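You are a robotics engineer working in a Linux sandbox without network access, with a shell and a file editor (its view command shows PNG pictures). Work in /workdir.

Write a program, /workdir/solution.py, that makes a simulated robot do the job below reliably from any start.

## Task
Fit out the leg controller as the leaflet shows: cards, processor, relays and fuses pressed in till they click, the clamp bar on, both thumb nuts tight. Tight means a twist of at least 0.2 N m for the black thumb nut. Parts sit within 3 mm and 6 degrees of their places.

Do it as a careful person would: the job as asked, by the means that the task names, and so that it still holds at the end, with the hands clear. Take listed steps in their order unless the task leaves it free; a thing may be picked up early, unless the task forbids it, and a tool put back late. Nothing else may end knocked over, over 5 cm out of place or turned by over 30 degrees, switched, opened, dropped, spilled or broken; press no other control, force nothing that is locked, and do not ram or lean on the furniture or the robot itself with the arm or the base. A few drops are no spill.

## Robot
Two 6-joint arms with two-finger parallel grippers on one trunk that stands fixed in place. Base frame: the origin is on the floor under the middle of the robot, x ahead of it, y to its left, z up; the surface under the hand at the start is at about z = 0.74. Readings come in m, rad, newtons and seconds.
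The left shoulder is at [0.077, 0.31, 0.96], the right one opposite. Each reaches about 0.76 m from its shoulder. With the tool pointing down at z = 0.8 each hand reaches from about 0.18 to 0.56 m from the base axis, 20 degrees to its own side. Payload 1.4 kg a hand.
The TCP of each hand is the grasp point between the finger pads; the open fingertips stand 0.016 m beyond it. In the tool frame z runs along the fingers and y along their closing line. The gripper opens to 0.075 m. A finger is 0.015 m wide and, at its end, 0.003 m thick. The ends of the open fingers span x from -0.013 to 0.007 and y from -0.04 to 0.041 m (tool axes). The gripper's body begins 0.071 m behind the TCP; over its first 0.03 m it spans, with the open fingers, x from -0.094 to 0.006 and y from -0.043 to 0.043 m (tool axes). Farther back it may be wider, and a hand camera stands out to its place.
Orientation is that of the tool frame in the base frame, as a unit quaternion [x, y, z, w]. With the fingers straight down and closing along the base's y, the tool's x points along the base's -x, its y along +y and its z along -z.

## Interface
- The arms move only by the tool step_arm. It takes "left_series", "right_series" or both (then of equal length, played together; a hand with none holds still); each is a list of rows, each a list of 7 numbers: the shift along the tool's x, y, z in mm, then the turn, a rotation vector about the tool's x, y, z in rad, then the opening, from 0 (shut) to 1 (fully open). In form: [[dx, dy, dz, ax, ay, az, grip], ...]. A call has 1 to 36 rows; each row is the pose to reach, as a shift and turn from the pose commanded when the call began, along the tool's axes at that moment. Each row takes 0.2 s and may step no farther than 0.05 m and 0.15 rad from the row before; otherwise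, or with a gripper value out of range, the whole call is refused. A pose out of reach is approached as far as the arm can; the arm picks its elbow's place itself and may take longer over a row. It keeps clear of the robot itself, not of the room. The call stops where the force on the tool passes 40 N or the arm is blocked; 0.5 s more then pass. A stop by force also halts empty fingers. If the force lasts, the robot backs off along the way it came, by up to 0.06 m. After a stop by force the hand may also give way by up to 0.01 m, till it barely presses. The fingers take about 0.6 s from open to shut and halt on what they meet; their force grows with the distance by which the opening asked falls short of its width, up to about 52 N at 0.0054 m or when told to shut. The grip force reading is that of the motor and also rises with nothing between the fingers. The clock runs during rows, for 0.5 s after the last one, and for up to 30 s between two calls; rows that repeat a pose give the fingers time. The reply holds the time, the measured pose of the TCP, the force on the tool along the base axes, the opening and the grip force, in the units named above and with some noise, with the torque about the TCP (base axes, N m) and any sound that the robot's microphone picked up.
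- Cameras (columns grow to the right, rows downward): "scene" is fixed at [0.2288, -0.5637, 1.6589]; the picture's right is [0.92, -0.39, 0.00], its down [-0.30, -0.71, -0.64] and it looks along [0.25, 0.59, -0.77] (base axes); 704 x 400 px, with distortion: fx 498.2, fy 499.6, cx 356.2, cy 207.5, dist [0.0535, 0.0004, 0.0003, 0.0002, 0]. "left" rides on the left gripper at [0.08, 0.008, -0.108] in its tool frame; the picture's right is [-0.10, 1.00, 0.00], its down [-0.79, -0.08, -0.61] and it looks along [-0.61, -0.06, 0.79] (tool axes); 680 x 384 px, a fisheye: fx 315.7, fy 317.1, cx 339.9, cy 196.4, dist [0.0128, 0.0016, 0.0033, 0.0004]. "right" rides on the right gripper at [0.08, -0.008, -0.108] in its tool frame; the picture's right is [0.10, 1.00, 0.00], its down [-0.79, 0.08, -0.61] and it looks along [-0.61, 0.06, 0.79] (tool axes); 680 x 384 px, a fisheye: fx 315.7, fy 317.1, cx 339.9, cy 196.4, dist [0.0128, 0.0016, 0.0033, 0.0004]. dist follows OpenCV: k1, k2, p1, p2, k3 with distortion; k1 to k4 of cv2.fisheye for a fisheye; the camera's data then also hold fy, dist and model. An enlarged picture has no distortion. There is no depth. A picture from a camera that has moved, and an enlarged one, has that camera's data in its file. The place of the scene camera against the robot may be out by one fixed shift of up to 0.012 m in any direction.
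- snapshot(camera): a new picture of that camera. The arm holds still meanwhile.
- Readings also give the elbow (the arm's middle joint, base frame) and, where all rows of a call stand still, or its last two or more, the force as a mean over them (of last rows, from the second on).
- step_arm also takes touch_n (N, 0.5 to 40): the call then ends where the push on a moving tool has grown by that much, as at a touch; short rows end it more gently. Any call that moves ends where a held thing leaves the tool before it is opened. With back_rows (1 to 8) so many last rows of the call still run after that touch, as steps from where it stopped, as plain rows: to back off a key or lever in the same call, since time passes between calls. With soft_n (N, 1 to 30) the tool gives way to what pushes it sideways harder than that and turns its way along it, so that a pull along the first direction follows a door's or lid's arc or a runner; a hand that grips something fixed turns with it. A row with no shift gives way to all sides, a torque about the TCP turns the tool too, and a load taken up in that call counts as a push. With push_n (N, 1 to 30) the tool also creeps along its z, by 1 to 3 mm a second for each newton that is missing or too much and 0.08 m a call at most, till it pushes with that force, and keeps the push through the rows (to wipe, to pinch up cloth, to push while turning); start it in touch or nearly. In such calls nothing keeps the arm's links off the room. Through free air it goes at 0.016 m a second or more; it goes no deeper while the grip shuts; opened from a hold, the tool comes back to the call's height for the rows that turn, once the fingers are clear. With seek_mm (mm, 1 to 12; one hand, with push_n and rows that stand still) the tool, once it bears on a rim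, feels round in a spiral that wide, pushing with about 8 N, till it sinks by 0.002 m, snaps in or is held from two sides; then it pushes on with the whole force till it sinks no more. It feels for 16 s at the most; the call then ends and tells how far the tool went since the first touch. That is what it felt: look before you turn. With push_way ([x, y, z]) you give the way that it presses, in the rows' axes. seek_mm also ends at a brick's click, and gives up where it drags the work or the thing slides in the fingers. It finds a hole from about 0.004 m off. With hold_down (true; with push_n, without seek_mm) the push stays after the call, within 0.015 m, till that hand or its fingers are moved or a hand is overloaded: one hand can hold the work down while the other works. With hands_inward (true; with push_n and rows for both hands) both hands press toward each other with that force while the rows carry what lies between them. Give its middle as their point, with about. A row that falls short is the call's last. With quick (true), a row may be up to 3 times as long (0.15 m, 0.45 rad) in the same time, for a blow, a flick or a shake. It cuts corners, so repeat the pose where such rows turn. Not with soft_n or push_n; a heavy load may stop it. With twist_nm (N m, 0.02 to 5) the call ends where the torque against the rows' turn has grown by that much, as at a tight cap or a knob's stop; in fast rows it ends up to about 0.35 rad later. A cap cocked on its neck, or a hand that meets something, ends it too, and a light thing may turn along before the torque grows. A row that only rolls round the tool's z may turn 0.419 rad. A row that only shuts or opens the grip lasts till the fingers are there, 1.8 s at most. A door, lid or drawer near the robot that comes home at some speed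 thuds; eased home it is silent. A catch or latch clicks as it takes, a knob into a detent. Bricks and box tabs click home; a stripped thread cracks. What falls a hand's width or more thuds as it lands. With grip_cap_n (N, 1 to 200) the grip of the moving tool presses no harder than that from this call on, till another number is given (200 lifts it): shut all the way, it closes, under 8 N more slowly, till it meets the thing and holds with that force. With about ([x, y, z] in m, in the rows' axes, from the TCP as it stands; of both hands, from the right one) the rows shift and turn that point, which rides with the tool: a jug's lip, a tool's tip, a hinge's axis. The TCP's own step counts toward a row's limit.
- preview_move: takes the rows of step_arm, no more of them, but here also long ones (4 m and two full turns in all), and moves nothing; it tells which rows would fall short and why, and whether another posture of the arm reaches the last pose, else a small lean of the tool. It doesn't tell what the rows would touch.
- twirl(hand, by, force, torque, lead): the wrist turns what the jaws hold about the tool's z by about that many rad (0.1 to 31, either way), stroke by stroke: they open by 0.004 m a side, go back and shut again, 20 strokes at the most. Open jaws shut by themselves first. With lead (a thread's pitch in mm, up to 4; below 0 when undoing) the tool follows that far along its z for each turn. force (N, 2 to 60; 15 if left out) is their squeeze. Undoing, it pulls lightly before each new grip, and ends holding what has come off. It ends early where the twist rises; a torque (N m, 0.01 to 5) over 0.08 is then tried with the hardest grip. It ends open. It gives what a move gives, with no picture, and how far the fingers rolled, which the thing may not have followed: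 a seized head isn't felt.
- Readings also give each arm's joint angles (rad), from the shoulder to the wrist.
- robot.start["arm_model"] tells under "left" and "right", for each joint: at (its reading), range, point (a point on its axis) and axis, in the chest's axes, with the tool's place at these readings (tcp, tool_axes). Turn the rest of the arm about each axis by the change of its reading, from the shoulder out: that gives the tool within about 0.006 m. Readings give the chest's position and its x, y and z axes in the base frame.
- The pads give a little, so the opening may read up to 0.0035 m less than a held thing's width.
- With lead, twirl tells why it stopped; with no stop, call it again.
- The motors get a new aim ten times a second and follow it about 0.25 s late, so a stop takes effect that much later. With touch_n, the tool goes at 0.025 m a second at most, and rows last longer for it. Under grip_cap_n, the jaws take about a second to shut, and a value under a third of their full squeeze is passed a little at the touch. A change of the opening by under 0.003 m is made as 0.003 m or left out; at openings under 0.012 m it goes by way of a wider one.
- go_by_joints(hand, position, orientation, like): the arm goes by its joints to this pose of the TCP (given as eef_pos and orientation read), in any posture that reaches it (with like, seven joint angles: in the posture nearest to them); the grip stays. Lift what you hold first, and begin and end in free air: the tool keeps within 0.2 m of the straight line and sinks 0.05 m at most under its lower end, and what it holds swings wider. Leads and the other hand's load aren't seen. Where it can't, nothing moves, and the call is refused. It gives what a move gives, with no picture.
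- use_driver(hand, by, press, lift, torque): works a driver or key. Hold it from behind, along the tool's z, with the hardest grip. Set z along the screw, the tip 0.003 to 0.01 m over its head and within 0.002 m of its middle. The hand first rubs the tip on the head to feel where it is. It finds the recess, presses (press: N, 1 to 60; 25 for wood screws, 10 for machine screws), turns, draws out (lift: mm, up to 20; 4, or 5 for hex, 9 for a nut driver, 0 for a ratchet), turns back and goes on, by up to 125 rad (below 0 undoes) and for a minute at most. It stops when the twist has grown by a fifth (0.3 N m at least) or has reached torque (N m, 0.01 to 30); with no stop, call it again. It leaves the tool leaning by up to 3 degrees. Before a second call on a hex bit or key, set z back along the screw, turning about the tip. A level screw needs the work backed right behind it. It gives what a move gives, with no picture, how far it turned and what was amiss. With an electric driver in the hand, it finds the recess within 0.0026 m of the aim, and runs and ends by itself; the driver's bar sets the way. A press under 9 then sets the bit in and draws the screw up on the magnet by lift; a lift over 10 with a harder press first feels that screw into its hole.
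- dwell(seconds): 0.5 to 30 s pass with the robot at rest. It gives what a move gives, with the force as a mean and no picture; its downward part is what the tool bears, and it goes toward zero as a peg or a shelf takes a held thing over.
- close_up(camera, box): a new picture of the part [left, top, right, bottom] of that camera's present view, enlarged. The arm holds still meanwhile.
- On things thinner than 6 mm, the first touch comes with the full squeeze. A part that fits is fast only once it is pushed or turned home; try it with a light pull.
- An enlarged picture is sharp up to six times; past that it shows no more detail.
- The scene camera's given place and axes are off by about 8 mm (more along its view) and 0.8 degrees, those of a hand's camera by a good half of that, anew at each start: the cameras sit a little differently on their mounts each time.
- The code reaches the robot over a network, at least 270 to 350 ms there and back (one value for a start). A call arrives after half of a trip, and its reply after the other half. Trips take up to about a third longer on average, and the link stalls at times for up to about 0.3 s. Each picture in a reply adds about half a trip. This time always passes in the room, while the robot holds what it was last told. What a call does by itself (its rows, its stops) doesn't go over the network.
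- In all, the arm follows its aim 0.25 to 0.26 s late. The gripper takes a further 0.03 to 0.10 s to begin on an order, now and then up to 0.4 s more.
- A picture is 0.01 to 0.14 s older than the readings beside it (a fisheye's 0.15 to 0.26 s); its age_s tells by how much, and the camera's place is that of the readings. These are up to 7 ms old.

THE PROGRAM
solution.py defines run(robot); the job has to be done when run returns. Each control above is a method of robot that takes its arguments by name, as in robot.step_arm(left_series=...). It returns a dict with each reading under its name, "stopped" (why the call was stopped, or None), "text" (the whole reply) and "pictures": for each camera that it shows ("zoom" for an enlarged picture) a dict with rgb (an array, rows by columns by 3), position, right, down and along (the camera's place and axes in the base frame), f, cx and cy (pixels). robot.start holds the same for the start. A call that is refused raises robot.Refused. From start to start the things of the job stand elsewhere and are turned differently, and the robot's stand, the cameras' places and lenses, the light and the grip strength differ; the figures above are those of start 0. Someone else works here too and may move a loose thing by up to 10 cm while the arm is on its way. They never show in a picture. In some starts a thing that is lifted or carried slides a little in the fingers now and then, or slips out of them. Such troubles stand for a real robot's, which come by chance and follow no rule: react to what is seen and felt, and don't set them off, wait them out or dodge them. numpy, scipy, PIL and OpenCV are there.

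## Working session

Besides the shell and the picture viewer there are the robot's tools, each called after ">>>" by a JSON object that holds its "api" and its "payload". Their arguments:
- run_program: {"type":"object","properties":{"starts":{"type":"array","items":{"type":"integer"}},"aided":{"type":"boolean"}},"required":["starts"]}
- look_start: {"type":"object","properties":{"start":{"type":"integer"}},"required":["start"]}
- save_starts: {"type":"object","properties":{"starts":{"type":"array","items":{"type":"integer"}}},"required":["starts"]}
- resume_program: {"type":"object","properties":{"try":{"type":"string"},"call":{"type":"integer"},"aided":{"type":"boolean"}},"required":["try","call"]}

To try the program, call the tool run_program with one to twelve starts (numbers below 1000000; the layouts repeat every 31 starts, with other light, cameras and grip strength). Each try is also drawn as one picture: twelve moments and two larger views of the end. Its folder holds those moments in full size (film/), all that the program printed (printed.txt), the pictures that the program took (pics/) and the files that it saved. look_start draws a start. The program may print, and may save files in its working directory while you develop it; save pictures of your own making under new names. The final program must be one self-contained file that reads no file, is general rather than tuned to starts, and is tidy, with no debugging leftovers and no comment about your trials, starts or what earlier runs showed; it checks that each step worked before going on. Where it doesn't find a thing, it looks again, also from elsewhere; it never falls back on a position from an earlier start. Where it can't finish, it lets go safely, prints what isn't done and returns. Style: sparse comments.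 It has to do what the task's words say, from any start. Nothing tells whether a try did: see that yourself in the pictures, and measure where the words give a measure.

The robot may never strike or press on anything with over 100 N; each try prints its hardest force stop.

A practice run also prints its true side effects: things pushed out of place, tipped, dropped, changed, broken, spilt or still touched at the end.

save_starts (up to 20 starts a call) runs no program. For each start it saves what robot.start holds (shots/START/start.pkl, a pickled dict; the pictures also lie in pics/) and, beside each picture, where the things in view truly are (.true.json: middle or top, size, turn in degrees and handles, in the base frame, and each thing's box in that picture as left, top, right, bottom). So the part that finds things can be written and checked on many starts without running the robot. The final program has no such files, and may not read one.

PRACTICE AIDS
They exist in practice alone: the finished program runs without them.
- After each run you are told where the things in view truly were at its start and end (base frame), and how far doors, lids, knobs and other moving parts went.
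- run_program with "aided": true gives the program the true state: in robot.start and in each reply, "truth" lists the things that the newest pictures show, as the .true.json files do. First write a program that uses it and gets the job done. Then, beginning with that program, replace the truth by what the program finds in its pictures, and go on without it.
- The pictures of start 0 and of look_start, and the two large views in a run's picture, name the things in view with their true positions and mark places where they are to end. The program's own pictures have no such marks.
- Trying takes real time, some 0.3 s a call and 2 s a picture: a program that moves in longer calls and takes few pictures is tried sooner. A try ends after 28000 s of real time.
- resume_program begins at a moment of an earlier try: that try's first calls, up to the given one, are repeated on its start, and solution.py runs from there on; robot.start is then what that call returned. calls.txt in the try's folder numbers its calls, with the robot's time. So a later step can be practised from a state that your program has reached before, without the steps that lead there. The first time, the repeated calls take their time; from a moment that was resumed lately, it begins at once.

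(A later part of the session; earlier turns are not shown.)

```bash
cd /workdir && wc -l src/* && cat src/70_job.py
```

```text
   163 src/10_geom.py
   143 src/20_model.py
   134 src/25_things.py
    75 src/27_kinds.py
   292 src/30_vision.py
   144 src/35_search.py
   373 src/40_arm.py
   177 src/45_space.py
   286 src/50_world.py
   372 src/55_grasps.py
   167 src/60_moves.py
   326 src/65_hands.py
   362 src/70_job.py
     9 src/80_run.py
  3023 total
# ---------------------------------------------------------------- the job

class Fitter(Handler):
    def free_seats(self, kind):
        taken = [p.seat[:3, 3] for p in self.world.parts if p.seat is not None]
        return [seat for seat in kind.seats if all(norm(seat[:3, 3] - t) > 1 for t in taken)]

    def route(self, part, seats):
        return Route(self.arms, self.heights(part), part.kind, [self.world.chassis @ seat for seat in seats],
                     self.failed[part.kind])

    def choose(self, kind):
        """The loose part of that kind that is to be fitted next, looked at closely."""
        world = self.world
        for _ in range(2):
            if not world.loose(kind):
                self.survey()
        if not world.loose(kind):
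            raise Trouble(f'no {kind.name} was found')
        part = min(world.loose(kind), key=lambda p: (not world.over_chassis(p.centre), len(p.tried), -p.centre[2]))
        self.inspect(part)
        return part

    def fetch(self, part, seats):
        for drags_left in (2, 1, 0):
            heights = self.heights(part)
            part.T = heights.settled(part.model, part.T)
            cost, arm, grasp = self.route(part, seats).start(part, heights, part.tried)
            DEBUG and print('  plan', part.kind.name, round(cost, 1), arm and (arm.hand, fmt(grasp.T), float(grasp.width), fmt(part.T @ grasp.T)))
            if (arm and len(part.tried) < 3) or not (drags_left and self.drag(part)):
                break
            self.inspect(part)
        if arm is None:
            part.tried.append(np.eye(4))
            raise Trouble(f'the {part.kind.name} cannot be gripped')
        self.pick(part, arm, grasp)

    def bring(self, part, seats):
        """Hand the part on till it is held so that it can go onto a seat; gives that seat."""
        kind = part.kind
        route = self.route(part, seats)
        for _ in range(8):
            if norm(kind.skew(part.held)) > 0.26:
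                break
            T = inv(part.held)
            lever = norm((T[:3, 3] + 8 * T[:3, 2])[:2] * (1 - T[:2, 1] ** 2))
            hold = Grasps(T[None], *np.array([[part.width], [0], [lever], [0]]))
            direct = np.minimum(route.seat_costs(part.arm, hold), route.seat_costs(part.arm, hold, 3) + 2)[:, :, 0]
            direct += route.shunning(part.arm, hold)
            cost, _, grasp, place = route.handover(part.arm, hold, direct.min())
            DEBUG and print('  bring', part.arm.hand, round(direct.min(), 1), round(cost, 1), grasp is not None and (fmt(grasp.T), fmt(place)))
            if grasp is not None:
                self.hand_over(part, grasp, place)
            elif np.isfinite(cost):
                i, k = np.unravel_index(direct.argmin(), direct.shape)
                part.held = part.held @ inv(kind.symmetries[k])
                return seats[i]
            else:
                break
        raise Awkward(f'the {kind.name} is held awkwardly')

    def tool_at(self, part, seat, offset):
        return self.world.chassis @ seat @ pose(None, offset) @ inv(part.held)

    def to_seat(self, part, seat):
        """The part's pose in its seat's frame."""
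        return part.kind.nearest(inv(self.world.chassis @ seat) @ part.pose, np.eye(4))

    def stands_in(self, part, seat):
        T = self.to_seat(part, seat)
        return norm(T[:2, 3]) < 3.5 and -4 < T[2, 3] < part.kind.travel - 1.5 and angle(T[:3, :3], np.eye(3)) < 10 * DEG

    def watch(self, part, seat, track=True):
        """Look how the held part stands to its seat; gives its offset."""
        if part.arm.empty:
            self.lose(part, 'has left the fingers')
        view = self.look(part.arm, apply(self.world.chassis @ seat, [0, 0, 10]), 80 + part.model.radius)
        if track:
            self.track(part, view)
        DEBUG and print('    offset', fmt(self.to_seat(part, seat)))
        return self.to_seat(part, seat)[:3, 3]

    def hover(self, part, seat):
        self.park(self.other(part.arm))
        self.go(part.arm, self.tool_at(part, seat, [0, 0, part.kind.travel + 25]))
        self.watch(part, seat)

    def land(self, part, seat, aside):
        """Lower the part into its seat's mouth, or lightly onto the rim."""
        arm, top = part.arm, part.kind.travel
        arm.glide(self.tool_at(part, seat, [*aside, top + 10]), 9, 4, within=2.5, tries=1)
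        self.watch(part, seat)
        arm.glide(self.tool_at(part, seat, [*aside, top + 2]), 4.5, 2, within=1.2)
        arm.glide(self.tool_at(part, seat, [*aside, top - 2]), 2.2, 2, tries=0)
        self.world.estimate.touch()
        DEBUG and print('    landed', fmt(self.to_seat(part, seat)), aside)

    def bear(self, part, seat, offset, force):
        part.arm.push(self.tool_at(part, seat, offset), force, (self.world.chassis @ seat)[:3, 3])

    def lift_off(self, part, seat):
        """Raise the part from its seat; False if the seat holds on to it."""
        part.arm.relax()
        x, y, _ = self.to_seat(part, seat)[:3, 3]
        return part.arm.glide(self.tool_at(part, seat, [x, y, part.kind.travel + 14]), 6, 3, tries=0)

    def enter(self, part, seat, aside, drifts):
        """Bear on the part, and feel round if need be; gives whether it has sunk into its slots.

        If it stays on the rim, how far it has drifted from where it seemed to land is added to `drifts`.
        """
        arm, kind, heights, landed = part.arm, part.kind, [], self.to_seat(part, seat)[:2, 3]
        for feeling in (False, True):
            self.bear(part, seat, [*aside, kind.travel - 2], 8)
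            if feeling:
                arm.feel(10, 3 if kind is PROCESSORS else 4)
            else:
                arm.relax()
            *off, height = self.watch(part, seat, track=False)
            beside = abs(off[0]) > 3 and height < 2.5
            if 'snap' in arm.heard or (norm(off) < 5 and -4 < height < kind.mouth and not beside):
                return True
            if height < -6:
                raise Awkward(f'the {kind.name} is not held as it seemed')
            if norm(off) > 6 or beside:
                return False
            heights.append(height)
            drifts.append(off - landed)
        self.rests_at(part, min(heights) - kind.travel + 0.3)
        return False

    def rests_at(self, part, excess):
        """A part on the rim that seems too high is farther from the camera than it looked."""
        way = unit((part.arm.pose @ part.arm.mount)[:3, 3] - part.centre)
        shift = np.clip(excess * way[2] / (way[2] ** 2 + 0.15), -3, 3)
        DEBUG and print('    rests', round(excess, 1), round(shift, 1))
        part.held = inv(part.arm.pose) @ shifted(part.pose, -shift * way)

    def press(self, arm, T, at):
        """Push harder and harder till a click is heard; gives whether it was."""
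        for force in (13, 16, 19, 22, 25):
            if 'snap' in arm.heard or not arm.thrust(T, force, at):
                break
            DEBUG and print('    press', force, fmt(inv(T) @ arm.pose))
        arm.relax()
        return 'snap' in arm.heard

    def plug_in(self, part, seat):
        """Set the part into its slots and press it; gives whether it has clicked."""
        arm, aside, drifts = part.arm, np.zeros(2), [np.zeros(2)]
        arm.heard = ''
        for attempt in range(5):
            self.land(part, seat, aside)
            if self.enter(part, seat, aside, drifts):
                if self.press(arm, self.tool_at(part, seat, [0, 0, 1]), (self.world.chassis @ seat)[:3, 3]):
                    return True
                if self.watch(part, seat)[2] < part.kind.mouth - 0.7 and self.stands_in(part, seat):
                    return False
            if not self.lift_off(part, seat):
                return False
            aside = self.random.uniform(-1, 1, 2) * [1.0, 1.8] * min(attempt / 3, 1)
            aside -= np.clip(np.mean(drifts, 0), -2, 2)
        raise Awkward(f'the {part.kind.name} does not find its slots')

    def push_home(self, part, seat):
        """Press a part that stands in its slots with the shut fingertips; gives whether it has clicked."""
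        rise = max(self.to_seat(part, seat)[2, 3], 0)
        crown = apply(self.world.chassis @ seat, part.kind.crown)
        arm, T = fingertip_pose(self.arms, self.heights(part), crown)
        if arm is None:
            raise Trouble(f'the {part.kind.name} cannot be pressed from above')
        self.park(self.other(arm))
        arm.opening, arm.heard = 0.0, ''
        self.go(arm, shifted(T, (rise + 30) * EZ))
        for height, stride in ((12, 9), (2, 5)):
            self.look(arm, crown, 100)
            arm.glide(shifted(T, (rise + height) * EZ), stride, 3, within=2)
        self.world.estimate.touch()
        arm.push(shifted(T, rise * EZ), 8, crown)
        clicked = self.press(arm, shifted(T, EZ), crown)
        self.withdraw(arm, EZ, 35)
        return clicked

    def lay_bar(self, part, seat):
        """Put the bar down over both studs."""
        arm = part.arm
        for aside in (0, 0, 2.5, -2.5, 5, -5):
            self.land(part, seat, [aside, 0])
            arm.feel(8, 3)
            height = self.watch(part, seat)[2]
            if 3 < height < part.kind.travel - 4:
                self.bear(part, seat, [0, 0, 0], 6)
                height = self.watch(part, seat)[2]
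                arm.relax()
            ends = apply(self.to_seat(part, seat), [(x, 0, 0) for x, _ in POSTS])
            if height < 7 and ends[:, 2].max() < 11:
                return
            self.withdraw(arm, EZ, part.kind.travel + 22 - min(ends[:, 2]))
        self.failed[BARS].append((arm.hand, inv(part.held)))
        raise Trouble('the clamp bar does not go over the studs')

    def start_nut(self, part, seat):
        """Slip a nut over the end of its stud."""
        arm, aside = part.arm, np.zeros(2)
        for _ in range(4):
            self.land(part, seat, aside)
            self.bear(part, seat, [*aside, part.kind.travel - 2], 5)
            arm.feel(8, 3)
            *off, height = self.watch(part, seat, track=False)
            if (norm(off) < 3.5 and 0 < height < part.kind.travel - 2.5) or not self.lift_off(part, seat):
                return
            aside = self.random.uniform(-1.2, 1.2, 2)
        self.failed[NUTS].append((arm.hand, inv(part.held)))
        raise Trouble('the thumb nut does not go onto its stud')

    def nut_height(self, part, seat, arm):
        """Look how high a nut stands on its stud."""
        self.world.estimate.touch()
        view = self.look(arm, part.centre, 100)
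        rise = self.to_seat(part, seat)[2, 3]
        part.T = self.sight(part, self.world.chassis @ seat @ pose(None, rise * EZ), view, 3, (0.2, 0.2, 1))
        if not self.stands_in(part, seat):
            raise Trouble('the thumb nut is not on its stud')
        DEBUG and print('    nut', fmt(self.to_seat(part, seat)))
        return self.to_seat(part, seat)[2, 3]

    def wrench(self, arm, aims):
        """Turn step by step with the full grip, till the twist has come up to the mark twice; gives the twists."""
        arm.grip(0)
        twists = []
        for T in aims:
            if arm.send([T] * 3):
                break
            twists.append(arm.twist)
            if sum(twist > NUT_TWIST for twist in twists) == 2:
                break
        DEBUG and print('    twists', np.round(twists, 2).tolist())
        return np.array(twists)

    def tighten(self, part, seat):
        """Run a nut down with a grip that slips at the end, then pull it tight; gives whether it is."""
        arm, stroke = nut_strokes(self.arms, self.heights(part), self.world.chassis @ seat)
        stroke, rise = inv(self.world.chassis @ seat) @ stroke, self.to_seat(part, seat)[2, 3]
        drop = PITCH * (len(stroke) - 1) * STROKE_STEP / (2 * math.pi)
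        DEBUG and print('    tighten', arm.hand, len(stroke), fmt(stroke[0]))

        def poses(lift=0):
            return self.world.chassis @ seat @ pose(None, (max(rise - 1, 0) + lift) * EZ) @ stroke

        self.park(self.other(arm))
        arm.opening = NUT_WIDTH + 18
        self.go(arm, poses(40)[0])
        rise = first_rise = self.nut_height(part, seat, arm)
        arm.glide(poses(15)[0], 9, 4, within=2.5, tries=1)
        down = tight = slipped = False
        for k in range(int((first_rise + 4) / drop) + 4):
            if k % 3 == 0 or slipped:
                rise = self.nut_height(part, seat, arm)
            if not arm.glide(poses()[0], 8, 3, within=1.5):
                raise Trouble('the fingers did not get round the thumb nut')
            aims = [arm.command(T) for T in poses()]
            if down or k * drop > first_rise + 2:
                twists = self.wrench(arm, aims[1:] + aims[-1:] * 2)
                down = twists[-2:].sum() > 2 * FREE_TWIST
                tight = (twists > NUT_TWIST).sum() == 2 and twists[1:].min() > FREE_TWIST
            else:
                arm.grip(0, cap=25)
                down = bool(arm.send(aims + aims[-1:] * 2)) or arm.twist > FREE_TWIST
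                DEBUG and print('    stroke', k, round(rise, 1), round(arm.gap, 1), arm.twist, down)
            slipped = arm.gap < NUT_WIDTH - 4
            down |= slipped
            arm.relax()
            if slipped:
                self.withdraw(arm, EZ, 20)
            arm.grip(NUT_WIDTH + 18)
            if tight:
                break
            rise -= drop * (not down)
            turn = int(np.argmin([angle(T[:3, :3], arm.aim[:3, :3]) for T in aims]))
            back = [arm.command(T) for T in poses(20 * slipped)[turn::-1]]
            arm.play(back + back[-1:])
        self.withdraw(arm, EZ, 30)
        return tight and self.nut_height(part, seat, arm) < 2.8

    def finish(self, part, seats):
        """Bring home a part that has been left standing in one of the seats; gives whether it is home now."""
        kind = part.kind
        for seat in seats:
            DEBUG and norm(self.to_seat(part, seat)[:3, 3]) < 30 and print('  stands', fmt(self.to_seat(part, seat)))
            if self.stands_in(part, seat):
                if kind is BARS:
                    home = np.abs(apply(self.to_seat(part, seat), [(x, 0, 0) for x, _ in POSTS])[:, 2]).max() < 5.5
                elif kind is NUTS:
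                    home = self.tighten(part, seat)
                else:
                    home = self.push_home(part, seat)
                    if not home:
                        self.inspect(part)
                        home = norm(self.to_seat(part, seat)[:3, 3]) < 1.5
                part.seat = seat if home else None
        return part.seat is not None

    def fit(self, kind):
        """Put one part of that kind in its place."""
        seats = self.free_seats(kind)
        part = next((arm.part for arm in self.arms if arm.part), None) or self.choose(kind)
        if not part.arm:
            if self.finish(part, seats):
                return
            self.fetch(part, seats)
        seat = self.bring(part, seats)
        self.hover(part, seat)
        clicked = {BARS: self.lay_bar, NUTS: self.start_nut}.get(kind, self.plug_in)(part, seat)
        if clicked:
            part.seat = seat
        self.let_go(part.arm, part.width)
        if not clicked:
            self.inspect(part)
            if not self.finish(part, seats):
                raise Trouble(f'the {kind.name} is not home')

    def regain(self, trouble, start_over):
        """Bring the hands into free air and find out how things stand."""
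        for arm in self.arms:
            arm.relax()
            if not arm.part and arm.opening < arm.gap - 1:
                arm.grip(arm.gap + 2 * RELEASE)
        self.part_hands()
        for arm in self.arms:
            if self.heights().above(self.cloud(arm, arm.pose[None]), 14).min() < 12:
                self.withdraw(arm, EZ if arm.part else way_up(arm.pose), 40, hold=2)
        if isinstance(trouble, Lost):
            self.search_near(trouble.point, 110)
        for part in [arm.part for arm in self.arms if arm.part]:
            if start_over or isinstance(trouble, Awkward):
                self.failed[part.kind].append((part.arm.hand, inv(part.held)))
                self.set_down(part)
            else:
                self.check_hold(part)

    def clear_away(self):
        """Lay down whatever is still held, and draw both hands back."""
        for arm in self.arms:
            if arm.part:
                self.set_down(arm.part)
        for arm in self.arms:
            self.park(arm)

    def persist(self, action, *args):
        """Do a step, and try again after whatever goes wrong; gives whether it is done."""
        for attempt in range(18):
            try:
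                if self.trouble:
                    self.regain(self.trouble, attempt % 5 == 4)
                    self.trouble = None
                action(*args)
                return True
            except Exception as error:
                DEBUG and print('TROUBLE', type(error).__name__, error, '' if isinstance(error, Trouble) else traceback.format_exc()[-700:])
                self.trouble = error
        print('Giving up:', self.trouble)
        return False
```

```bash
cd /workdir && W=200 dev/lg 065_start68 960 1060 | cut -c1-200 | head -50; echo ------; W=200 dev/lg 065_start61 560 750 | cut -c1-200 | head -80
```

```text
 963 inspect thumb nut 0.44 0.61 [638.6 267.9 739.2]r[1.7 -3.9 25.7] 4 [ 1.2 -0.6 -2. ]
 963 plan thumb nut 5.7 ('left', '[-3.3 1.9 22.7]r[39. 145.5 -10.4]', 25.4, '[633.5 267.2 763. ]r[6.4 146.6 1.9]')
 974 miss [-3.5 -1. -0.2]
 975 shut 24.6 25.4
 976 lifted [-0.96 -0.09 -0.83] [1.87 0.99 5.97]
 978 bring left 1.0 1.0 False
 980 offset [2. 6.9 39.3]r[0.9 -0.3 0. ]
 984 offset [0. 0.6 22.8]r[-0.2 -0. -0. ]
 989 landed [-1.2 -2.8 13.2]r[-0.6 0.1 0. ] [0. 0.]
 991 ! stopped in row 2 (left hand): it sank and bears again, or is held from two sides; the commanded pose is now the measured one None
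 993 offset [-1.8 -13.4 1.5]r[-3.2 0.5 0. ]
1002 offset [-0.2 4.7 22.4]r[16. -0.1 0. ]
1008 landed [-1.7 -1.5 11.9]r[-0.8 -0.2 -0. ] [-0.03 0.93]
1012 offset [-0.3 -1.7 8.8]r[-0.6 -0. -0. ]
1017 pushed? 0.45 0.44 [-0.2 -0.3 -1.3]
1019 pushed? 0.41 0.41 [-1.5 2.3 -0.4]
1019 inspect thumb nut 0.39 0.65 [448.3 163.4 826.6]r[5.2 22.6 -7.8] 24 [ 0.9 -0.1 -0.6]
1019 stands [0.1 0.2 8.3]r[23.2 -0.6 0.1]
1019 TROUBLE Trouble the thumb nut is not home 
1025 inspect thumb nut 0.42 0.56 [448.4 163.5 826.5]r[3.9 22.8 -13.2] 0 [ 0.1 0.1 -0. ]
1025 stands [0.2 0.2 8.2]r[23.1 -0.5 0.1]
1025 plan thumb nut 1.9 ('left', '[-5.2 0. 18.9]r[0. 150. 0.]', 25.4, '[450.9 162.5 846. ]r[20.7 171.7 0.5]')
1036 miss [-0.9 -0.4 0.3]
1037 shut 24.2 25.4
1038 lifted [-0.09 0.06 -0.74] [1.95 0.58 4.88]
1040 bring left 0.9 0.9 False
1042 pushed? 0.39 0.41 [0.6 0.6 0.4]
1042 offset [0.5 2.4 35.6]r[0.5 0.4 -0. ]
1045 pushed? 0.41 0.42 [-0. 0.3 -0.1]
1045 offset [0.7 1.3 21.6]r[-0.2 -0.2 -0. ]
1050 landed [-0.6 -0.6 11.2]r[-0.2 -0. -0. ] [0. 0.]
1054 offset [1. -0.4 5.6]r[-0.3 -1.2 -0. ]
------
 563 offset [0.2 2.1 23.8]r[0.1 -0.2 0.2]
 570 landed [-0. 0.1 9.5]r[0.2 -0. 0.1] [0. 0.]
 573 offset [-1.2 -2.7 4.5]r[-0.5 0.4 0.1]
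 574 press 13 [2. 1.1 -5.5]r[-0.5 0.6 -0. ]
 575 press 16 [2.6 1.5 -4.3]r[-0.5 0.4 0.2]
 576 press 19 [3.5 0.9 -3.4]r[-0.5 0.8 0.2]
 577 press 22 [3.5 1.1 -3.2]r[-0.5 0.7 0.3]
 578 press 25 [3.6 0.8 -3.2]r[-0.5 0.8 0.2]
 580 offset [-0.8 -3.5 5.7]r[-0.5 0.4 -0. ]
 588 offset [1. 1.3 24.1]r[0.5 -0.5 0.2]
 595 landed [-0.1 -0.3 10.2]r[-0. -0.1 0.2] [ 0. -0.]
 598 offset [-1.9 -4.2 4.7]r[-1.1 0.4 0.1]
 599 press 13 [0.4 1.5 -7.7]r[-0.3 0.5 0. ]
 600 press 16 [3.1 2.1 -3.5]r[-0.5 1.1 0.1]
 601 press 19 [3.5 2.3 -3.8]r[-0.3 0.7 -0. ]
 602 press 22 [3.8 2.4 -4. ]r[-0.4 0.9 0. ]
 603 press 25 [3.8 2.5 -3.8]r[-0.4 0.8 0.1]
 605 offset [-2. -4.8 4.4]r[-0.7 0.3 0.1]
 613 offset [0.9 1.3 24.4]r[0.2 -0.2 0. ]
 618 landed [0.1 0.6 10. ]r[0.1 -0. 0. ] [-0.24 0.27]
 621 offset [-1.2 -2.5 4.6]r[-0.6 0.3 -0. ]
 622 press 13 [1.6 1.4 -3.8]r[-0.3 0.3 0. ]
 623 press 16 [1.7 1.3 -4. ]r[-0.3 0.4 0. ]
 624 press 19 [2.8 1.7 -3.2]r[-0.5 0.8 0.2]
 625 press 22 [2.7 1.4 -3.7]r[-0.1 0.4 0.2]
 626 press 25 [2.6 1.2 -3.8]r[-0.2 0.7 0.2]
 628 offset [-1.8 -3.7 4.4]r[-0.6 0.3 -0. ]
 636 offset [1.5 1. 25.9]r[0.4 -0.4 0. ]
 643 landed [0.6 -0.4 9.1]r[-0.2 -0.1 -0.2] [ 0.03 -0.46]
 646 offset [-0.9 -4.5 4.4]r[-0.8 0.3 -0.1]
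 647 press 13 [3.4 0.9 -4.1]r[-0.2 0.8 0.3]
 648 press 16 [3.4 1.1 -3.8]r[-0.4 0.8 0.2]
 649 press 19 [2.9 0.8 -4.2]r[-0.4 0.8 0.1]
 650 press 22 [4.4 1.6 -3.9]r[-0.6 0.9 0.2]
 651 press 25 [4.2 1.6 -4. ]r[-0.3 0.8 0.4]
 653 offset [-1.7 -5.4 4.4]r[-0.8 0.3 -0.3]
 661 offset [2.3 2.6 24.2]r[0.1 -0.3 0. ]
 667 landed [-0.1 1.1 8.3]r[-0.1 -0. 0.1] [-0.03 1.4 ]
 670 offset [-1.9 -1.4 4.4]r[-0.8 0.5 0.1]
 671 press 13 [-1.5 1.5 -6.9]r[-0.3 0.4 -0. ]
 672 press 16 [-0.4 1.9 -4.1]r[-0.5 0.6 -0.1]
 673 press 19 [0.8 2.6 -4.2]r[-0.4 0.4 0. ]
 674 press 22 [0. 2.2 -4.6]r[-0.5 0.6 -0.1]
 675 press 25 [-1.5 1.2 -6.4]r[-0.1 0. 0. ]
 677 offset [-0.9 0.3 7.7]r[-0.1 0.1 0.1]
 681 TROUBLE Awkward the green fuse does not find its slots 
 695 inspect green fuse 0.12 0.92 [356.7 416.6 755.1]r[-42.6 -85.4 22.6] 121 [-7.8 -1.9 -4.2]
 697 inspect green fuse 0.41 0.5 [346.3 409.6 745. ]r[-59.9 71.4 62.8] 87 [-12.2 -4.8 -13.7]
 697 plan green fuse 5.3 ('left', '[-14.5 0. 9.7]r[109.6 0. 142.8]', 28.8, '[347.8 418.5 759.2]r[-128.4 -107.5 -20.3]')
 707 miss [ 0.8 -0.3 -1. ]
 708 shut 28.3 28.8
 709 lifted [-0.27 0.26 -1.71] [2.52 0.68 2.42]
 711 bring left inf 4.8 ('[0. -5. 25.2]r[-110.4 110.4 29.6]', '[435.6 83.5 855. ]r[38.4 42.1 -86.5]')
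 723 miss [ 1. -0.5 -0.3]
 724 shut 8.5 8.6
 729 bring right 1.0 1.0 False
 731 offset [-0.8 4.4 36.5]r[0.8 1.2 -0.6]
 734 offset [1.2 1.1 20.9]r[-0. -0.1 -0.3]
 739 landed [-0.2 -0.8 10.5]r[-0. 0. -0.1] [0. 0.]
 742 offset [-0.3 -1.3 7. ]r[-0.5 0.3 0.1]
 743 press 13 [-0.8 0.2 -3.5]r[-0.3 0.7 0.2]
 744 ! None snap
 744 press 16 [0.8 0. -0.4]r[-0.4 0.7 0.2]
 748 time green fuse 1422 96
```

```bash
cd /workdir && for d in runs/065_start*; do echo $d $(grep -c 'lifted' $d/dbg.txt) $(grep -i -E 'slide|slid|loose|snag' $d/dbg.txt | cut -c1-120 | head -5); done; grep -h lifted runs/065_start*/dbg.txt | awk '{print $0}' | sed 's/\[/ /g; s/\]/ /g' | awk '{print $5}' | sort -n | head -12 | tr '\n' ' '; echo; for d in runs/065_start*; do cat $d/printed.txt | head -3; done
```

```text
runs/065_start51 15 34 slide right [-38. 0. 0.] [18. 31.8 42.7]r[119.3 119.3 -15.7] 62 slid [514.6 -71.7 740. ]r[0. 0. 170.6] [483.8 -74.1 740. ]r[0. 0. 168.] 62 slide left [-7.3 2.4 0. ] [54. 20.3 42.6]r[-110.4 110.4 29.6] 65 slide left [-7.3 2.4 0. ] [54. 20.3 42.6]r[-110.4 110.4 29.6] 90 slid [483.8 -74.1 740. ]r[0. 0. 168.] [480.7 -72.6 740. ]r[0. 0. 167.5]
runs/065_start61 16
runs/065_start65 14
runs/065_start66 15 35 slide left [-37.4 6.6 0. ] [18. 34.3 42.6]r[-110.4 110.4 29.6] 62 slid [560.2 138.9 740. ]r[0. 0. -88.8] [524.9 145.5 740. ]r[0. 0. -89.7]
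runs/065_start68 15
runs/065_start70 14
runs/065_start71 14
runs/065_start72 16
runs/065_start76 15
runs/065_start88 14
runs/065_start89 14
runs/065_start91 15
-4.03 -1.71 -1.66 -1.64 -1.62 -1.59 -1.58 -1.58 -1.57 -1.5 -1.47 -1.47 
```

```bash
cd /workdir && cat build.py && cat src/10_geom.py src/20_model.py src/25_things.py src/27_kinds.py
```

```text
import sys,glob
def build(main=None,out='solution.py',final=False):
    s=''
    for f in sorted(glob.glob('/workdir/src/*.py')):
        s+=open(f).read().rstrip('\n')+'\n\n\n'
    s=s.rstrip('\n')+'\n'
    open('/workdir/sol.py','w').write(s)
    if final: s=''.join(l for l in s.splitlines(True) if 'DEBUG' not in l)
    if main:
        s+='\n\n'+open('/workdir/dev/rec.py').read()+'\n\n'+open('/workdir/dev/x.py').read()+'\n\n'+open(main).read()
    if out: open('/workdir/'+out,'w').write(s)
if __name__=='__main__':
    a=sys.argv[1] if len(sys.argv)>1 else 'lib'
    if a=='lib': build(None,None)
    elif a=='final': build(out=sys.argv[2] if len(sys.argv)>2 else 'solution.py',final=True)
    else: build(a)
import copy
import functools
import itertools
import math

import cv2
import numpy as np
from scipy.spatial.transform import Rotation

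# Lengths are in mm throughout; poses are 4 x 4 matrices.

DEBUG = False
DEG = math.pi / 180
EX, EY, EZ = np.eye(3)


def unit(v):
    v = np.asarray(v, float)
    return v / (np.linalg.norm(v, axis=-1, keepdims=True) + 1e-12)


def norm(v):
    return float(np.linalg.norm(v))


def rot(w):
    return cv2.Rodrigues(np.asarray(w, float))[0]


def rotvec(R):
    return Rotation.from_matrix(R).as_rotvec()


def angle(Ra, Rb):
    return math.acos(max(-1.0, min(1.0, (float((Ra * Rb).sum()) - 1) / 2)))


def pose(R=None, p=(0, 0, 0)):
    T = np.eye(4)
    if R is not None:
        T[:3, :3] = R
    T[:3, 3] = p
    return T


def inv(T):
    return pose(T[:3, :3].T, -T[:3, :3].T @ T[:3, 3])


def apply(T, pts):
    return np.asarray(pts, float) @ T[:3, :3].T + T[:3, 3]


def spread(poses, pts):
    """The points under each of many poses."""
    return np.asarray(pts, float) @ poses[:, :3, :3].transpose(0, 2, 1) + poses[:, None, :3, 3]


def poses_of(R, p):
    T = np.zeros((len(R), 4, 4))
    T[:, :3, :3], T[:, :3, 3], T[:, 3, 3] = R, p, 1
    return T


def backed(T, d):
    """A tool pose drawn back along its fingers."""
    return T @ pose(None, [0, 0, -d])


def shifted(T, d):
    return pose(T[:3, :3], T[:3, 3] + d)


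def slid(T, shifts):
    return poses_of(np.tile(T[:3, :3], (len(shifts), 1, 1)), T[:3, 3] + shifts)


def turned(T, w, about):
    R = rot(w)
    return pose(R @ T[:3, :3], R @ (T[:3, 3] - about) + about)


def between(A, B, s):
    w = rotvec(A[:3, :3].T @ B[:3, :3])
    return pose(A[:3, :3] @ rot(w * s), A[:3, 3] + (B[:3, 3] - A[:3, 3]) * s)


def yaw_of(T):
    return math.atan2(T[1, 0], T[0, 0])


def wrap(a):
    return (a + math.pi) % (2 * math.pi) - math.pi


def frame(z, y):
    z = unit(z)
    y = unit(y - z * np.dot(y, z))
    return np.column_stack([np.cross(y, z), y, z])


# ---------------------------------------------------------------- kinematics

ARM_BASE = {'left': np.array([60., 300., 960.]), 'right': np.array([60., -300., 960.])}
SHOULDER, UPPER, FORE, ELBOW_BEND, WRIST = 20.0, 264.0, 252.3, 0.2402, 74.0
TCP_IN_WRIST = np.array([44.0, 0.0, 166.3])
Q_LOW = np.array([-2.4, -1.536, 0.035, -1.536, -1.536, -2.059])
Q_HIGH = np.array([2.4, 2.059, 2.75, 1.536, 1.536, 2.059])


def ik_many(hand, R, p, offset=0.0):
    """Joint angles for n tool poses, and how far (rad) each stays from the arm's limits."""
    W = p - R @ TCP_IN_WRIST - ARM_BASE[hand]
    az = np.arctan2(W[:, 1], W[:, 0])
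    c, s = np.cos(az), np.sin(az)
    x, z = R[:, :, 0], R[:, :, 2]
    zr, zn = z[:, 0] * c + z[:, 1] * s, z[:, 1] * c - z[:, 0] * s
    pitch = np.arctan2(zr, z[:, 2]) % (2 * math.pi)
    pitch = np.where(pitch > 5.5, pitch - 2 * math.pi, pitch)
    sp, cp = np.sin(pitch), np.cos(pitch)
    x0 = np.column_stack([cp * c, cp * s, -sp])
    roll = np.arctan2((np.cross(x0, x) * z).sum(1), (x0 * x).sum(1))
    r = np.hypot(W[:, 0], W[:, 1]) - WRIST * sp - SHOULDER
    h = W[:, 2] - WRIST * cp
    d = np.hypot(r, h)
    bend = np.arccos(np.clip((d * d - UPPER ** 2 - FORE ** 2) / (2 * UPPER * FORE), -1, 1))
    q2 = np.arctan2(r, h) - np.arctan2(FORE * np.sin(bend), UPPER + FORE * np.cos(bend))
    q3 = bend + ELBOW_BEND
    q = np.column_stack([az, q2, q3, pitch - q2 - q3, np.arcsin(np.clip(zn, -1, 1)), roll]) - offset
    margin = np.minimum(q - Q_LOW, Q_HIGH - q).min(1)
    return q, np.minimum(margin, np.minimum((UPPER + FORE - d - 2) / 80, q[:, 2] - ELBOW_BEND - 0.15))


def ik(hand, T):
    q, margin = ik_many(hand, T[None, :3, :3], T[None, :3, 3])
    return q[0], float(margin[0])


def fk(hand, q):
    """The tool's pose, and each joint's point and axis."""
    radial = np.array([math.cos(q[0]), math.sin(q[0]), 0])
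    side = np.array([-radial[1], radial[0], 0])

    def along(a):
        return radial * math.sin(a) + EZ * math.cos(a)

    shoulder = ARM_BASE[hand] + SHOULDER * radial
    elbow = shoulder + UPPER * along(q[1])
    wrist = elbow + FORE * along(q[1] + q[2] - ELBOW_BEND)
    d = along(q[1] + q[2] + q[3])
    centre = wrist + WRIST * d
    z = d * math.cos(q[4]) + side * math.sin(q[4])
    x0 = along(q[1] + q[2] + q[3] + math.pi / 2)
    y0 = side * math.cos(q[4]) - d * math.sin(q[4])
    c, s = math.cos(q[5]), math.sin(q[5])
    R = np.column_stack([x0 * c + y0 * s, y0 * c - x0 * s, z])
    points = np.array([ARM_BASE[hand], shoulder, elbow, wrist, centre, centre])
    return pose(R, centre + R @ TCP_IN_WRIST), points, np.array([EZ, side, side, side, -x0, z])


def jacobian(hand, q):
    T, points, axes = fk(hand, q)
    return np.vstack([np.cross(axes, T[:3, 3] - points).T, axes.T])
# ---------------------------------------------------------------- solid models

MATERIALS = ['purple', 'red', 'orange', 'yellow', 'green', 'blue', 'gold', 'metal', 'black',
             'white', 'cream', 'pcb', 'mat', 'grey', 'slot', 'brass', 'finger', 'dark']
MAT = {name: i for i, name in enumerate(MATERIALS)}
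NOTHING = len(MATERIALS)


class Solid:
    """A convex body between two polygons; `soft` is the radius its edges are rounded by."""

    def __init__(self, low, high, material, soft=0.0, smooth=False, weight=1.0):
        n = len(low)
        self.verts = np.vstack([low, high]).astype(float)
        self.material, self.soft, self.weight = MAT[material], soft, weight
        i = np.arange(n)
        j = (i + 1) % n
        v = self.verts
        normals = unit(np.vstack([np.cross(v[j + n] - v[i], v[i + n] - v[j]),
                                  np.cross(v[i] - v[0], v[j] - v[0]).sum(0),
                                  np.cross(v[i + n] - v[n], v[j + n] - v[n]).sum(0)]))
        on = np.vstack([(v[i] + v[j] + v[i + n] + v[j + n]) / 4, v[:n].mean(0), v[n:].mean(0)])
        self.normals = normals * np.sign((normals * (on - v.mean(0))).sum(1))[:, None]
        self.offsets = (self.normals * on).sum(1) + soft
        self.edges = np.vstack([np.c_[i, j, i, i * 0 + n], np.c_[i + n, j + n, i, i * 0 + n + 1],
                                np.c_[j, j + n, i, j]])
        self.sharp = np.r_[np.full(2 * n, soft == 0), np.full(n, soft == 0 and not smooth)]


def box(x, y, z, material, soft=0.0, weight=1.0):
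    (x0, x1), (y0, y1), (z0, z1) = [(min(a) + soft, max(a) - soft) for a in (x, y, z)]
    ring = [(x0, y0), (x1, y0), (x1, y1), (x0, y1)]
    return Solid([(*c, z0) for c in ring], [(*c, z1) for c in ring], material, soft, weight=weight)


def span(middle, width):
    return middle - width / 2, middle + width / 2


def slit(x, y, z, weight=1.0):
    return box(x, y, (z - 0.02, z + 0.02), 'slot', weight=weight)


def rod(centre, radius, ends, material, axis=2, sides=16, weight=1.0):
    a = np.arange(sides) * 2 * math.pi / sides
    smooth = sides > 8
    ring = (1 + smooth * 3.3 / sides ** 2) * np.c_[np.cos(a), np.sin(a)]
    low, high = [np.insert(centre + r * ring, axis, e, axis=1) for r, e in zip(np.broadcast_to(radius, 2), ends)]
    return Solid(low, high, material, smooth=smooth, weight=weight)


class Model:
    """A thing made of solids; `rough` is the share by which its outline may look larger or smaller than theirs."""

    def __init__(self, solids, rough=0.0):
        self.solids, self.rough = solids, rough
        first_vert = np.cumsum([0] + [len(s.verts) for s in solids])
        self.first_face = np.cumsum([0] + [len(s.normals) for s in solids])[:-1]
        self.verts = np.vstack([s.verts for s in solids])
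        self.normals = np.vstack([s.normals for s in solids])
        self.offsets = np.concatenate([s.offsets for s in solids])
        self.cores = np.concatenate([s.offsets - s.soft for s in solids])
        self.edges = np.vstack([s.edges + [v, v, f, f]
                                for s, v, f in zip(solids, first_vert, self.first_face)])
        self.sharp = np.concatenate([s.sharp for s in solids])
        self.owner = np.concatenate([np.full(len(s.edges), i) for i, s in enumerate(solids)])
        self.material = np.array([s.material for s in solids])
        self.soft = np.array([s.soft for s in solids])
        self.weight = np.array([s.weight for s in solids])
        self.low = np.array([s.verts.min(0) - s.soft for s in solids])
        self.high = np.array([s.verts.max(0) + s.soft for s in solids])
        self.odd = [i for i, s in enumerate(solids)
                    if len(s.normals) != 6 or np.abs(s.normals).max(1).min() < 0.99999]
        self.centre = (self.low.min(0) + self.high.max(0)) / 2
        self.radius = norm(self.high.max(0) - self.centre)

    def cast(self, origin, rays):
        """Depth and solid index of the first hit of each ray (inf and -1 for a miss)."""
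        depth, index = np.full(len(rays), np.inf), np.full(len(rays), -1)
        to = self.centre - origin
        near = np.flatnonzero(to @ to - (rays @ to) ** 2 / (rays * rays).sum(1) < self.radius ** 2)
        if not len(near):
            return depth, index
        d = rays[near]
        over = (1 / np.where(np.abs(d) < 1e-9, 1e-9, d)).astype(np.float32)
        enter, leave = np.float32(0), np.float32(1e9)
        for k in range(3):
            a = over[:, k, None] * (self.low[:, k] - origin[k]).astype(np.float32)
            b = over[:, k, None] * (self.high[:, k] - origin[k]).astype(np.float32)
            enter, leave = np.maximum(enter, np.minimum(a, b)), np.minimum(leave, np.maximum(a, b))
        enter[enter > leave] = np.inf
        for i in self.odd:
            some = np.flatnonzero(enter[:, i] < np.inf)
            if len(some):
                s = self.solids[i]
                slope = d[some] @ s.normals.T + 1e-12
                t = (s.offsets - s.normals @ origin) / slope
                first = np.where(slope < 0, t, 0).max(1)
                enter[some, i] = np.where(first <= np.where(slope > 0, t, 1e9).min(1), first, np.inf)
        best = enter.argmin(1)
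        depth[near] = enter[np.arange(len(near)), best]
        index[near] = np.where(depth[near] < np.inf, best, -1)
        return depth, index

    def glancing(self, origin, rays, depth, index):
        """Which of these hits meet their face so flatly that it may mirror the room."""
        flat = np.zeros(len(rays), bool)
        for i in np.unique(index[index >= 0]):
            some, s = np.flatnonzero(index == i), self.solids[i]
            face = ((origin + rays[some] * depth[some, None]) @ s.normals.T - s.offsets).argmax(1)
            flat[some] = (s.normals[face] * unit(rays[some])).sum(1) > -0.48
        return flat

    def distance(self, pts):
        """A lower bound of the distance from each point to the model; negative inside."""
        flat = np.float32(pts.reshape(-1, 3).T)
        nearest = np.full(flat.shape[1], np.inf, np.float32)
        for s in self.solids:
            np.minimum(nearest, (np.float32(s.normals) @ flat - np.float32(s.offsets[:, None])).max(0), out=nearest)
        return nearest.reshape(pts.shape[:-1])

    @functools.lru_cache(None)
    def wire(self, pitch):
        """Points along the edges, at most `pitch` apart."""
        pts = []
        for s in self.solids:
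            verts = s.verts + np.sign(s.verts - s.verts.mean(0)) * s.soft
            pts += [np.linspace(a, b, int(norm(b - a) / pitch) + 2) for a, b in verts[s.edges[:, :2]]]
        pts = np.vstack(pts)
        return pts[np.unique(np.round(pts / (0.6 * pitch)), axis=0, return_index=True)[1]]


def cast_all(things, origin, rays):
    """First hits among (model, pose) pairs: depth, material, thing and solid."""
    n = len(rays)
    depth, material = np.full(n, np.inf), np.full(n, NOTHING)
    thing, solid = np.full(n, -1), np.full(n, -1)
    for k, (model, T) in enumerate(things):
        d, i = model.cast((origin - T[:3, 3]) @ T[:3, :3], rays @ T[:3, :3])
        nearer = d < depth
        depth[nearer], material[nearer] = d[nearer], model.material[i[nearer]]
        thing[nearer], solid[nearer] = k, i[nearer]
    return depth, material, thing, solid
# ---------------------------------------------------------------- the things

FINGER = [(16, -5.5, 2.63), (-9.2, -28.7, 7.2), (-20, -36.6, 11.4), (-35, -51.3, 17.8),
          (-46, -71, 22.4), (-56, -91, 22.8)]    # z, x of the swept edge, thickness
TIP_Z, FINGER_EDGE = 16.0, 6.2


def pad_relief(z):
    return -0.32 + (TIP_Z - z) * 0.0386


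@functools.lru_cache(400)
def gripper_model(gap):
    solids = []
    for s in (-1, 1):
        rings = [[(x, s * (gap / 2 + y), z) for x, y in ((FINGER_EDGE, pad_relief(z)), (FINGER_EDGE, out),
                                                         (swept, out), (swept, pad_relief(z)))]
                 for z, swept, out in FINGER]
        for k in range(5):
            solids.append(Solid(rings[k + 1], rings[k], 'finger', weight=float(k < 4)))
            solids[-1].sharp[:] = False
        solids.append(box((-90, 6), (s * gap / 2, s * (gap / 2 + 23)), (-66, -54), 'finger', weight=0))
    solids += [box((-94, 6), (-48, 48), (-80, -66), 'finger', weight=0),
               rod((-44, 0), 30, (-200, -80), 'finger', sides=8, weight=0)]
    return Model(solids)


TABLE = 740.0
FUSE_COLOURS = ['yellow', 'green', 'orange', 'red']
PCB_TOP, POST_TOP, STUD_TOP, BAR_HEIGHT, SLOT_WIDTH = 23.6, 70.3, 90.0, 8.0, 14.0
CARD_SEATS = [(-54 + 36 * i, 42, 32.6) for i in range(4)]
FUSE_SEATS = [(-102 + 26 * i, -38, 35.6) for i in range(4)]
RELAY_SEATS = [(62, -38, 34.6), (100, -38, 34.6)]
PROCESSOR_SEAT = (18, -38, 32.0)
POSTS = [(-100, 42), (100, 42)]


def chassis_model():
    z = PCB_TOP
    solids = [box((-118, 118), (-73, 73), (z - 1.5, z), 'pcb'),
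              box((-120, 120), (-75, 75), (0, 20), 'metal', weight=0),
              box(span(7, 6), (-63.6, -22.6), (z, 32), 'black'),
              box(span(29, 6), (-63.6, -12.6), (z, 32), 'black')]
    for x, y, top in CARD_SEATS:
        solids += [box(span(x, SLOT_WIDTH), span(y, 48), (z, top), 'white'),
                   slit(span(x, 1.9), (y - 19.2, y - 6.9), top), slit(span(x, 1.9), (y - 3.2, y + 19.1), top)]
    for (x, y, top), colour in zip(FUSE_SEATS, FUSE_COLOURS):
        solids += [box(span(x, 13), span(y, 34), (z, top), 'black'),
                   box(span(x, 13), span(-61, 7.2), (z, z + 0.1), colour)]
        solids += [slit(span(x, 1.3), span(y + s * 8.2, 8.3), top) for s in (-1, 1)]
    for x, y, top in RELAY_SEATS:
        solids.append(box(span(x, 25), span(y, 31), (z, top), 'cream'))
        solids += [slit(span(x + a, 1.3), span(y + b, 6.6), top) for a in (-6, 6) for b in (-8, 8)]
    for post in POSTS:
        solids += [rod(post, 6.35, (z, POST_TOP), 'brass', sides=6), rod(post, 3, (POST_TOP, STUD_TOP), 'metal')]
    return Model(solids)


def board_solids():
    return [box(span(0, 250), span(0, 200.6), (10.9, 11), 'mat'),
            box(span(0, 250), span(0, 200), (0, 10.9), 'metal', weight=0),
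            box(span(0, 250), (95.2, 101), (11, 25.5), 'grey', weight=0.3)]


def card_board_model():
    solids = board_solids() + [box(span(x, 11), span(8, 30), (11, 19), 'grey') for x in (-67, 67)]
    for x in (-84, -28, 28, 84):
        solids += [box(span(x, 17), span(-58.1, 50), (11, 20.1), 'grey'), slit(span(x, 2.1), span(-58.1, 39.6), 20.1)]
    return Model(solids)


def fuse_board_model():
    solids = board_solids() + [box(span(-72, 32), span(25, 56), (11, 19.3), 'grey', weight=0.3)]
    for x in (-84, -28, 28, 84):
        solids += [box(span(x, 14.1), span(-62.1, 36), (11, 23.2), 'grey'), slit(span(x, 1.6), span(-62.1, 25.5), 23.2)]
    for x in (5, 77):
        solids.append(box(span(x, 26.1), span(24.9, 34.2), (11, 22), 'grey'))
        solids += [slit(span(x + a, 1.6), span(24.9, 23.5), 22) for a in (-6, 6)]
    return Model(solids)


def card_model():
    solids = [box(span(0, 1.55), (-22, 22), (3.8, 38), 'purple'), box((-3.92, 6.92), (-22, 22), (0, 3.8), 'purple'),
              box(span(0, 1.55), (-19, -7.1), (-7.55, 0), 'gold'), box(span(0, 1.55), (-2.9, 19), (-7.55, 0), 'gold'),
              box((0.78, 3.1), span(0, 30.2), (13, 36), 'metal')]
    solids += [box((3.1, 9.04), span(4.785 * i, 1.5), (13, 36), 'metal') for i in range(-3, 4)]
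    solids += [rod((y, 8.4), 3.1, (0.78, 6.7), 'black', axis=0, sides=12) for y in (-13, -4)]
    solids += [box((-2.04, -0.78), span(y, w), span(z, w), 'black')
               for y, z, w in ((0, 22, 10), (13, 10, 5), (-14, 10, 5), (14, 30, 4))]
    return Model(solids)


def processor_model():
    solids = [box((-14, 14), (-27, 27), (2.5, 4), 'red'), box(span(0, 8.5), (-27, -19.7), (4, 7.5), 'metal', 0.8),
              box((-9, 9), span(4, 26), (4, 6.7), 'black')]
    solids += [box((-9, 9), span(4.03 + 4.07 * i, 1.6), (6.7, 16), 'black') for i in range(-3, 4)]
    for x, end in ((-11, 13.4), (11, 23.5)):
        solids += [box(span(x, 2.54), (-23.6, end), (0, 2.5), 'black'),
                   box(span(x, 0.6), (-22.6, end - 1), (-7, 0), 'gold', weight=0.3)]
    return Model(solids)


def relay_model():
    return Model([box(span(0, 22.1), span(0, 28), (0, 25), 'blue', 1.05)] +
                 [box(span(x, 0.85), span(y, 6.2), (-10, 0), 'metal') for x in (-6, 6) for y in (-8, 8)])


def fuse_model(colour):
    return Model([box(span(0, 8.4), span(0, 29.1), (-0.15, 19.5), colour, 0.7),
                  box(span(0, 9.4), span(0, 29.3), (17.8, 21.2), colour, 0.6)] +
                 [box(span(0, 0.8), span(y, 7.8), (-10.8, 0), 'metal') for y in (-8.2, 8.2)])


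def bar_model():
    a = np.linspace(-1, 1, 9) * math.pi / 2
    end = np.c_[100 + 10 * np.cos(a), 10 * np.sin(a)]
    low, high = [np.c_[np.vstack([end, -end]), np.full(18, z)] for z in (0, BAR_HEIGHT)]
    return Model([Solid(low, high, 'orange', smooth=True)] +
                 [rod((x, 0), 3.3, span(z, 0.04), 'slot', sides=12) for x in (-100, 100) for z in (0, BAR_HEIGHT)])


def nut_model():
    return Model([rod((0, 0), 12.6, (5, 14), 'dark', sides=20), rod((0, 0), (12.6, 12), (14, 15), 'dark', sides=20),
                  rod((0, 0), 7.3, (0, 5), 'gold'),
                  rod((0, 0), 3.2, span(15, 0.04), 'slot', sides=12), rod((0, 0), 3.6, span(0, 0.04), 'slot', sides=12)],
                 rough=0.025)


CHASSIS, CARD_BOARD, FUSE_BOARD = chassis_model(), card_board_model(), fuse_board_model()
CARD, PROCESSOR, RELAY, BAR, NUT = card_model(), processor_model(), relay_model(), bar_model(), nut_model()
FUSES = {colour: fuse_model(colour) for colour in FUSE_COLOURS}
LEAFLET = Model([Solid(*[[(x + a, y, z) for a, y in ((0, -210), (2, -210), (2, 210), (0, 210))]
                         for x, z in ((0, 7), (148.5, 264))], 'white')])
LEAFLET_FOOT = Model([box((0, 50), span(0, 420), (0, 1), 'white'), box((-30, 0), span(0, 460), (0, 1), 'mat')])
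CONTACT_HEIGHT = 5.4    # how high a part stands when it meets its contacts


class Kind:
    """A sort of part: its looks, its seats on the chassis, and the pairs of faces that it can be held by.

    A pair of faces is (axis, the box between them as three ranges, what it costs to use it).
    `travel` is how far the part sinks from where it first touches its seat;
    `fussiness` is the cost per mm of holding it off its middle meanwhile; `crown` is where to press it.
    """

    def __init__(self, name, model, colours, seats, travel, faces, crown=None, turns=1, fussiness=0.1):
        self.name, self.model, self.colours, self.travel, self.faces = name, model, colours, travel, faces
        self.seats = [pose(None, seat) for seat in seats]
        self.symmetries = np.array([pose(rot(EZ * 2 * math.pi * k / turns)) for k in range(turns)])
        self.round, self.fussiness, self.crown = turns > 4, fussiness, crown
        self.body = (model.low[0] + model.high[0]) / 2
        self.mouth = (travel + CONTACT_HEIGHT) / 2
        self.widths = [float(np.ptp(ranges[axis])) for axis, ranges, _ in faces]

    def nearest(self, T, like):
        """Of the poses that look the same as T, the one that is turned most like another."""
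        if self.round:
            return pose(frame(T[:3, 2], like[:3, 1]), T[:3, 3])
        return min(T @ self.symmetries, key=lambda S: angle(S[:3, :3], like[:3, :3]))

    def turn(self, A, B):
        return angle(self.nearest(A, B)[:3, :3], B[:3, :3])

    def tumbled(self, T):
        """The other ways that the body can lie in the same place."""
        out = []
        for R in Rotation.create_group('O').as_matrix():
            S = T @ pose(R, self.body - R @ self.body)
            if all(self.turn(S, other) > 0.5 for other in out):
                out.append(S)
        return out

    def skew(self, held):
        """The turn that lays the faces flat on the pads, for a pose in the tool's frame."""
        face = held[:3, np.abs(held[1, :3]).argmax()]
        return np.cross(face, EY) * np.sign(face[1]) * (not self.round)

    def squared(self, held, within=0.0):
        """That pose, turned till its skew is no more than a degree, or than `within`."""
        skew = self.skew(held)
        return turned(held, skew * max(1 - max(within, DEG) / (norm(skew) + 1e-9), 0), apply(held, self.model.centre))

    def laid_flat(self, T):
        up = T[:3, np.abs(T[2, :3]).argmax()]
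        return turned(T, np.cross(up, EZ) * np.sign(up[2]), apply(T, self.body))


CARDS = Kind('motor card', CARD, ['purple', 'gold'], CARD_SEATS, 7.55,
             [(0, [(-1.2, 9), (-15, 15), (13, 36)], 0), (1, [(-0.8, 0.8), (-22, 22), (0, 38)], 0.3),
              (1, [(1, 9), (-15.1, 15.1), (13, 36)], 0.2), (2, [(-0.8, 0.8), (-2, 19), (-7.5, 38)], 4)], (2, 0, 38))
PROCESSORS = Kind('processor', PROCESSOR, ['red', 'black'], [PROCESSOR_SEAT], 7.0,
                  [(0, [(-9, 9), (-9, 17), (4, 16)], 0), (1, [(-9, 9), (-9, 17), (4, 16)], 0),
                   (0, [(-14, 14), (-27, 27), (2.5, 4)], 0.4), (1, [(-14, 14), (-27, 27), (2.5, 4)], 0.8)], (0, 0, 16))
RELAYS = Kind('relay', RELAY, ['blue'], RELAY_SEATS, 10.0,
              [(0, [(-11, 11), (-14, 14), (0, 25)], 0), (1, [(-11, 11), (-14, 14), (0, 25)], 0),
               (2, [(-6.5, 6.5), (-11, 11), (-10, 25)], 4)], (0, 0, 25), turns=2)
FUSE_KINDS = [Kind(colour + ' fuse', FUSES[colour], [colour], [seat], 10.8,
                   [(0, [(-4.3, 4.3), (-14.4, 14.4), (0, 21)], 0), (1, [(-4.2, 4.2), (-14.4, 14.4), (0, 21)], 0),
                    (2, [(-0.4, 0.4), (-12, 12), (-10.8, 21)], 4)], (0, 0, 21), turns=2)
              for colour, seat in zip(FUSE_COLOURS, FUSE_SEATS)][::-1]
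BARS = Kind('clamp bar', BAR, ['orange'], [(0, 42, POST_TOP)], STUD_TOP - POST_TOP,
            [(1, [(-90, 90), (-10, 10), (0, 8)], 0), (2, [(-90, 90), (-10, 10), (0, 8)], 1)], turns=2, fussiness=0)
NUTS = Kind('thumb nut', NUT, ['dark', 'gold'], [(*post, POST_TOP + BAR_HEIGHT) for post in POSTS],
            STUD_TOP - POST_TOP - BAR_HEIGHT,
            [(1, [(-0.5, 0.5), (-12.7, 12.7), (5, 15)], 0), (2, [(-6, 6), (-6, 6), (0, 15)], 1)], turns=24)
HOLDERS = ([(CARDS, CARD_BOARD, (x, -58.1, 20.1)) for x in (-84, -28, 28, 84)] +
           [(PROCESSORS, FUSE_BOARD, (-72, 25, 19.3))] + [(RELAYS, FUSE_BOARD, (x, 24.9, 22)) for x in (5, 77)] +
           [(kind, FUSE_BOARD, (x, -62.1, 23.2)) for kind in FUSE_KINDS for x in (-84, -28, 28, 84)])
KINDS = [CARDS, PROCESSORS, RELAYS, *FUSE_KINDS, BARS, NUTS]
```

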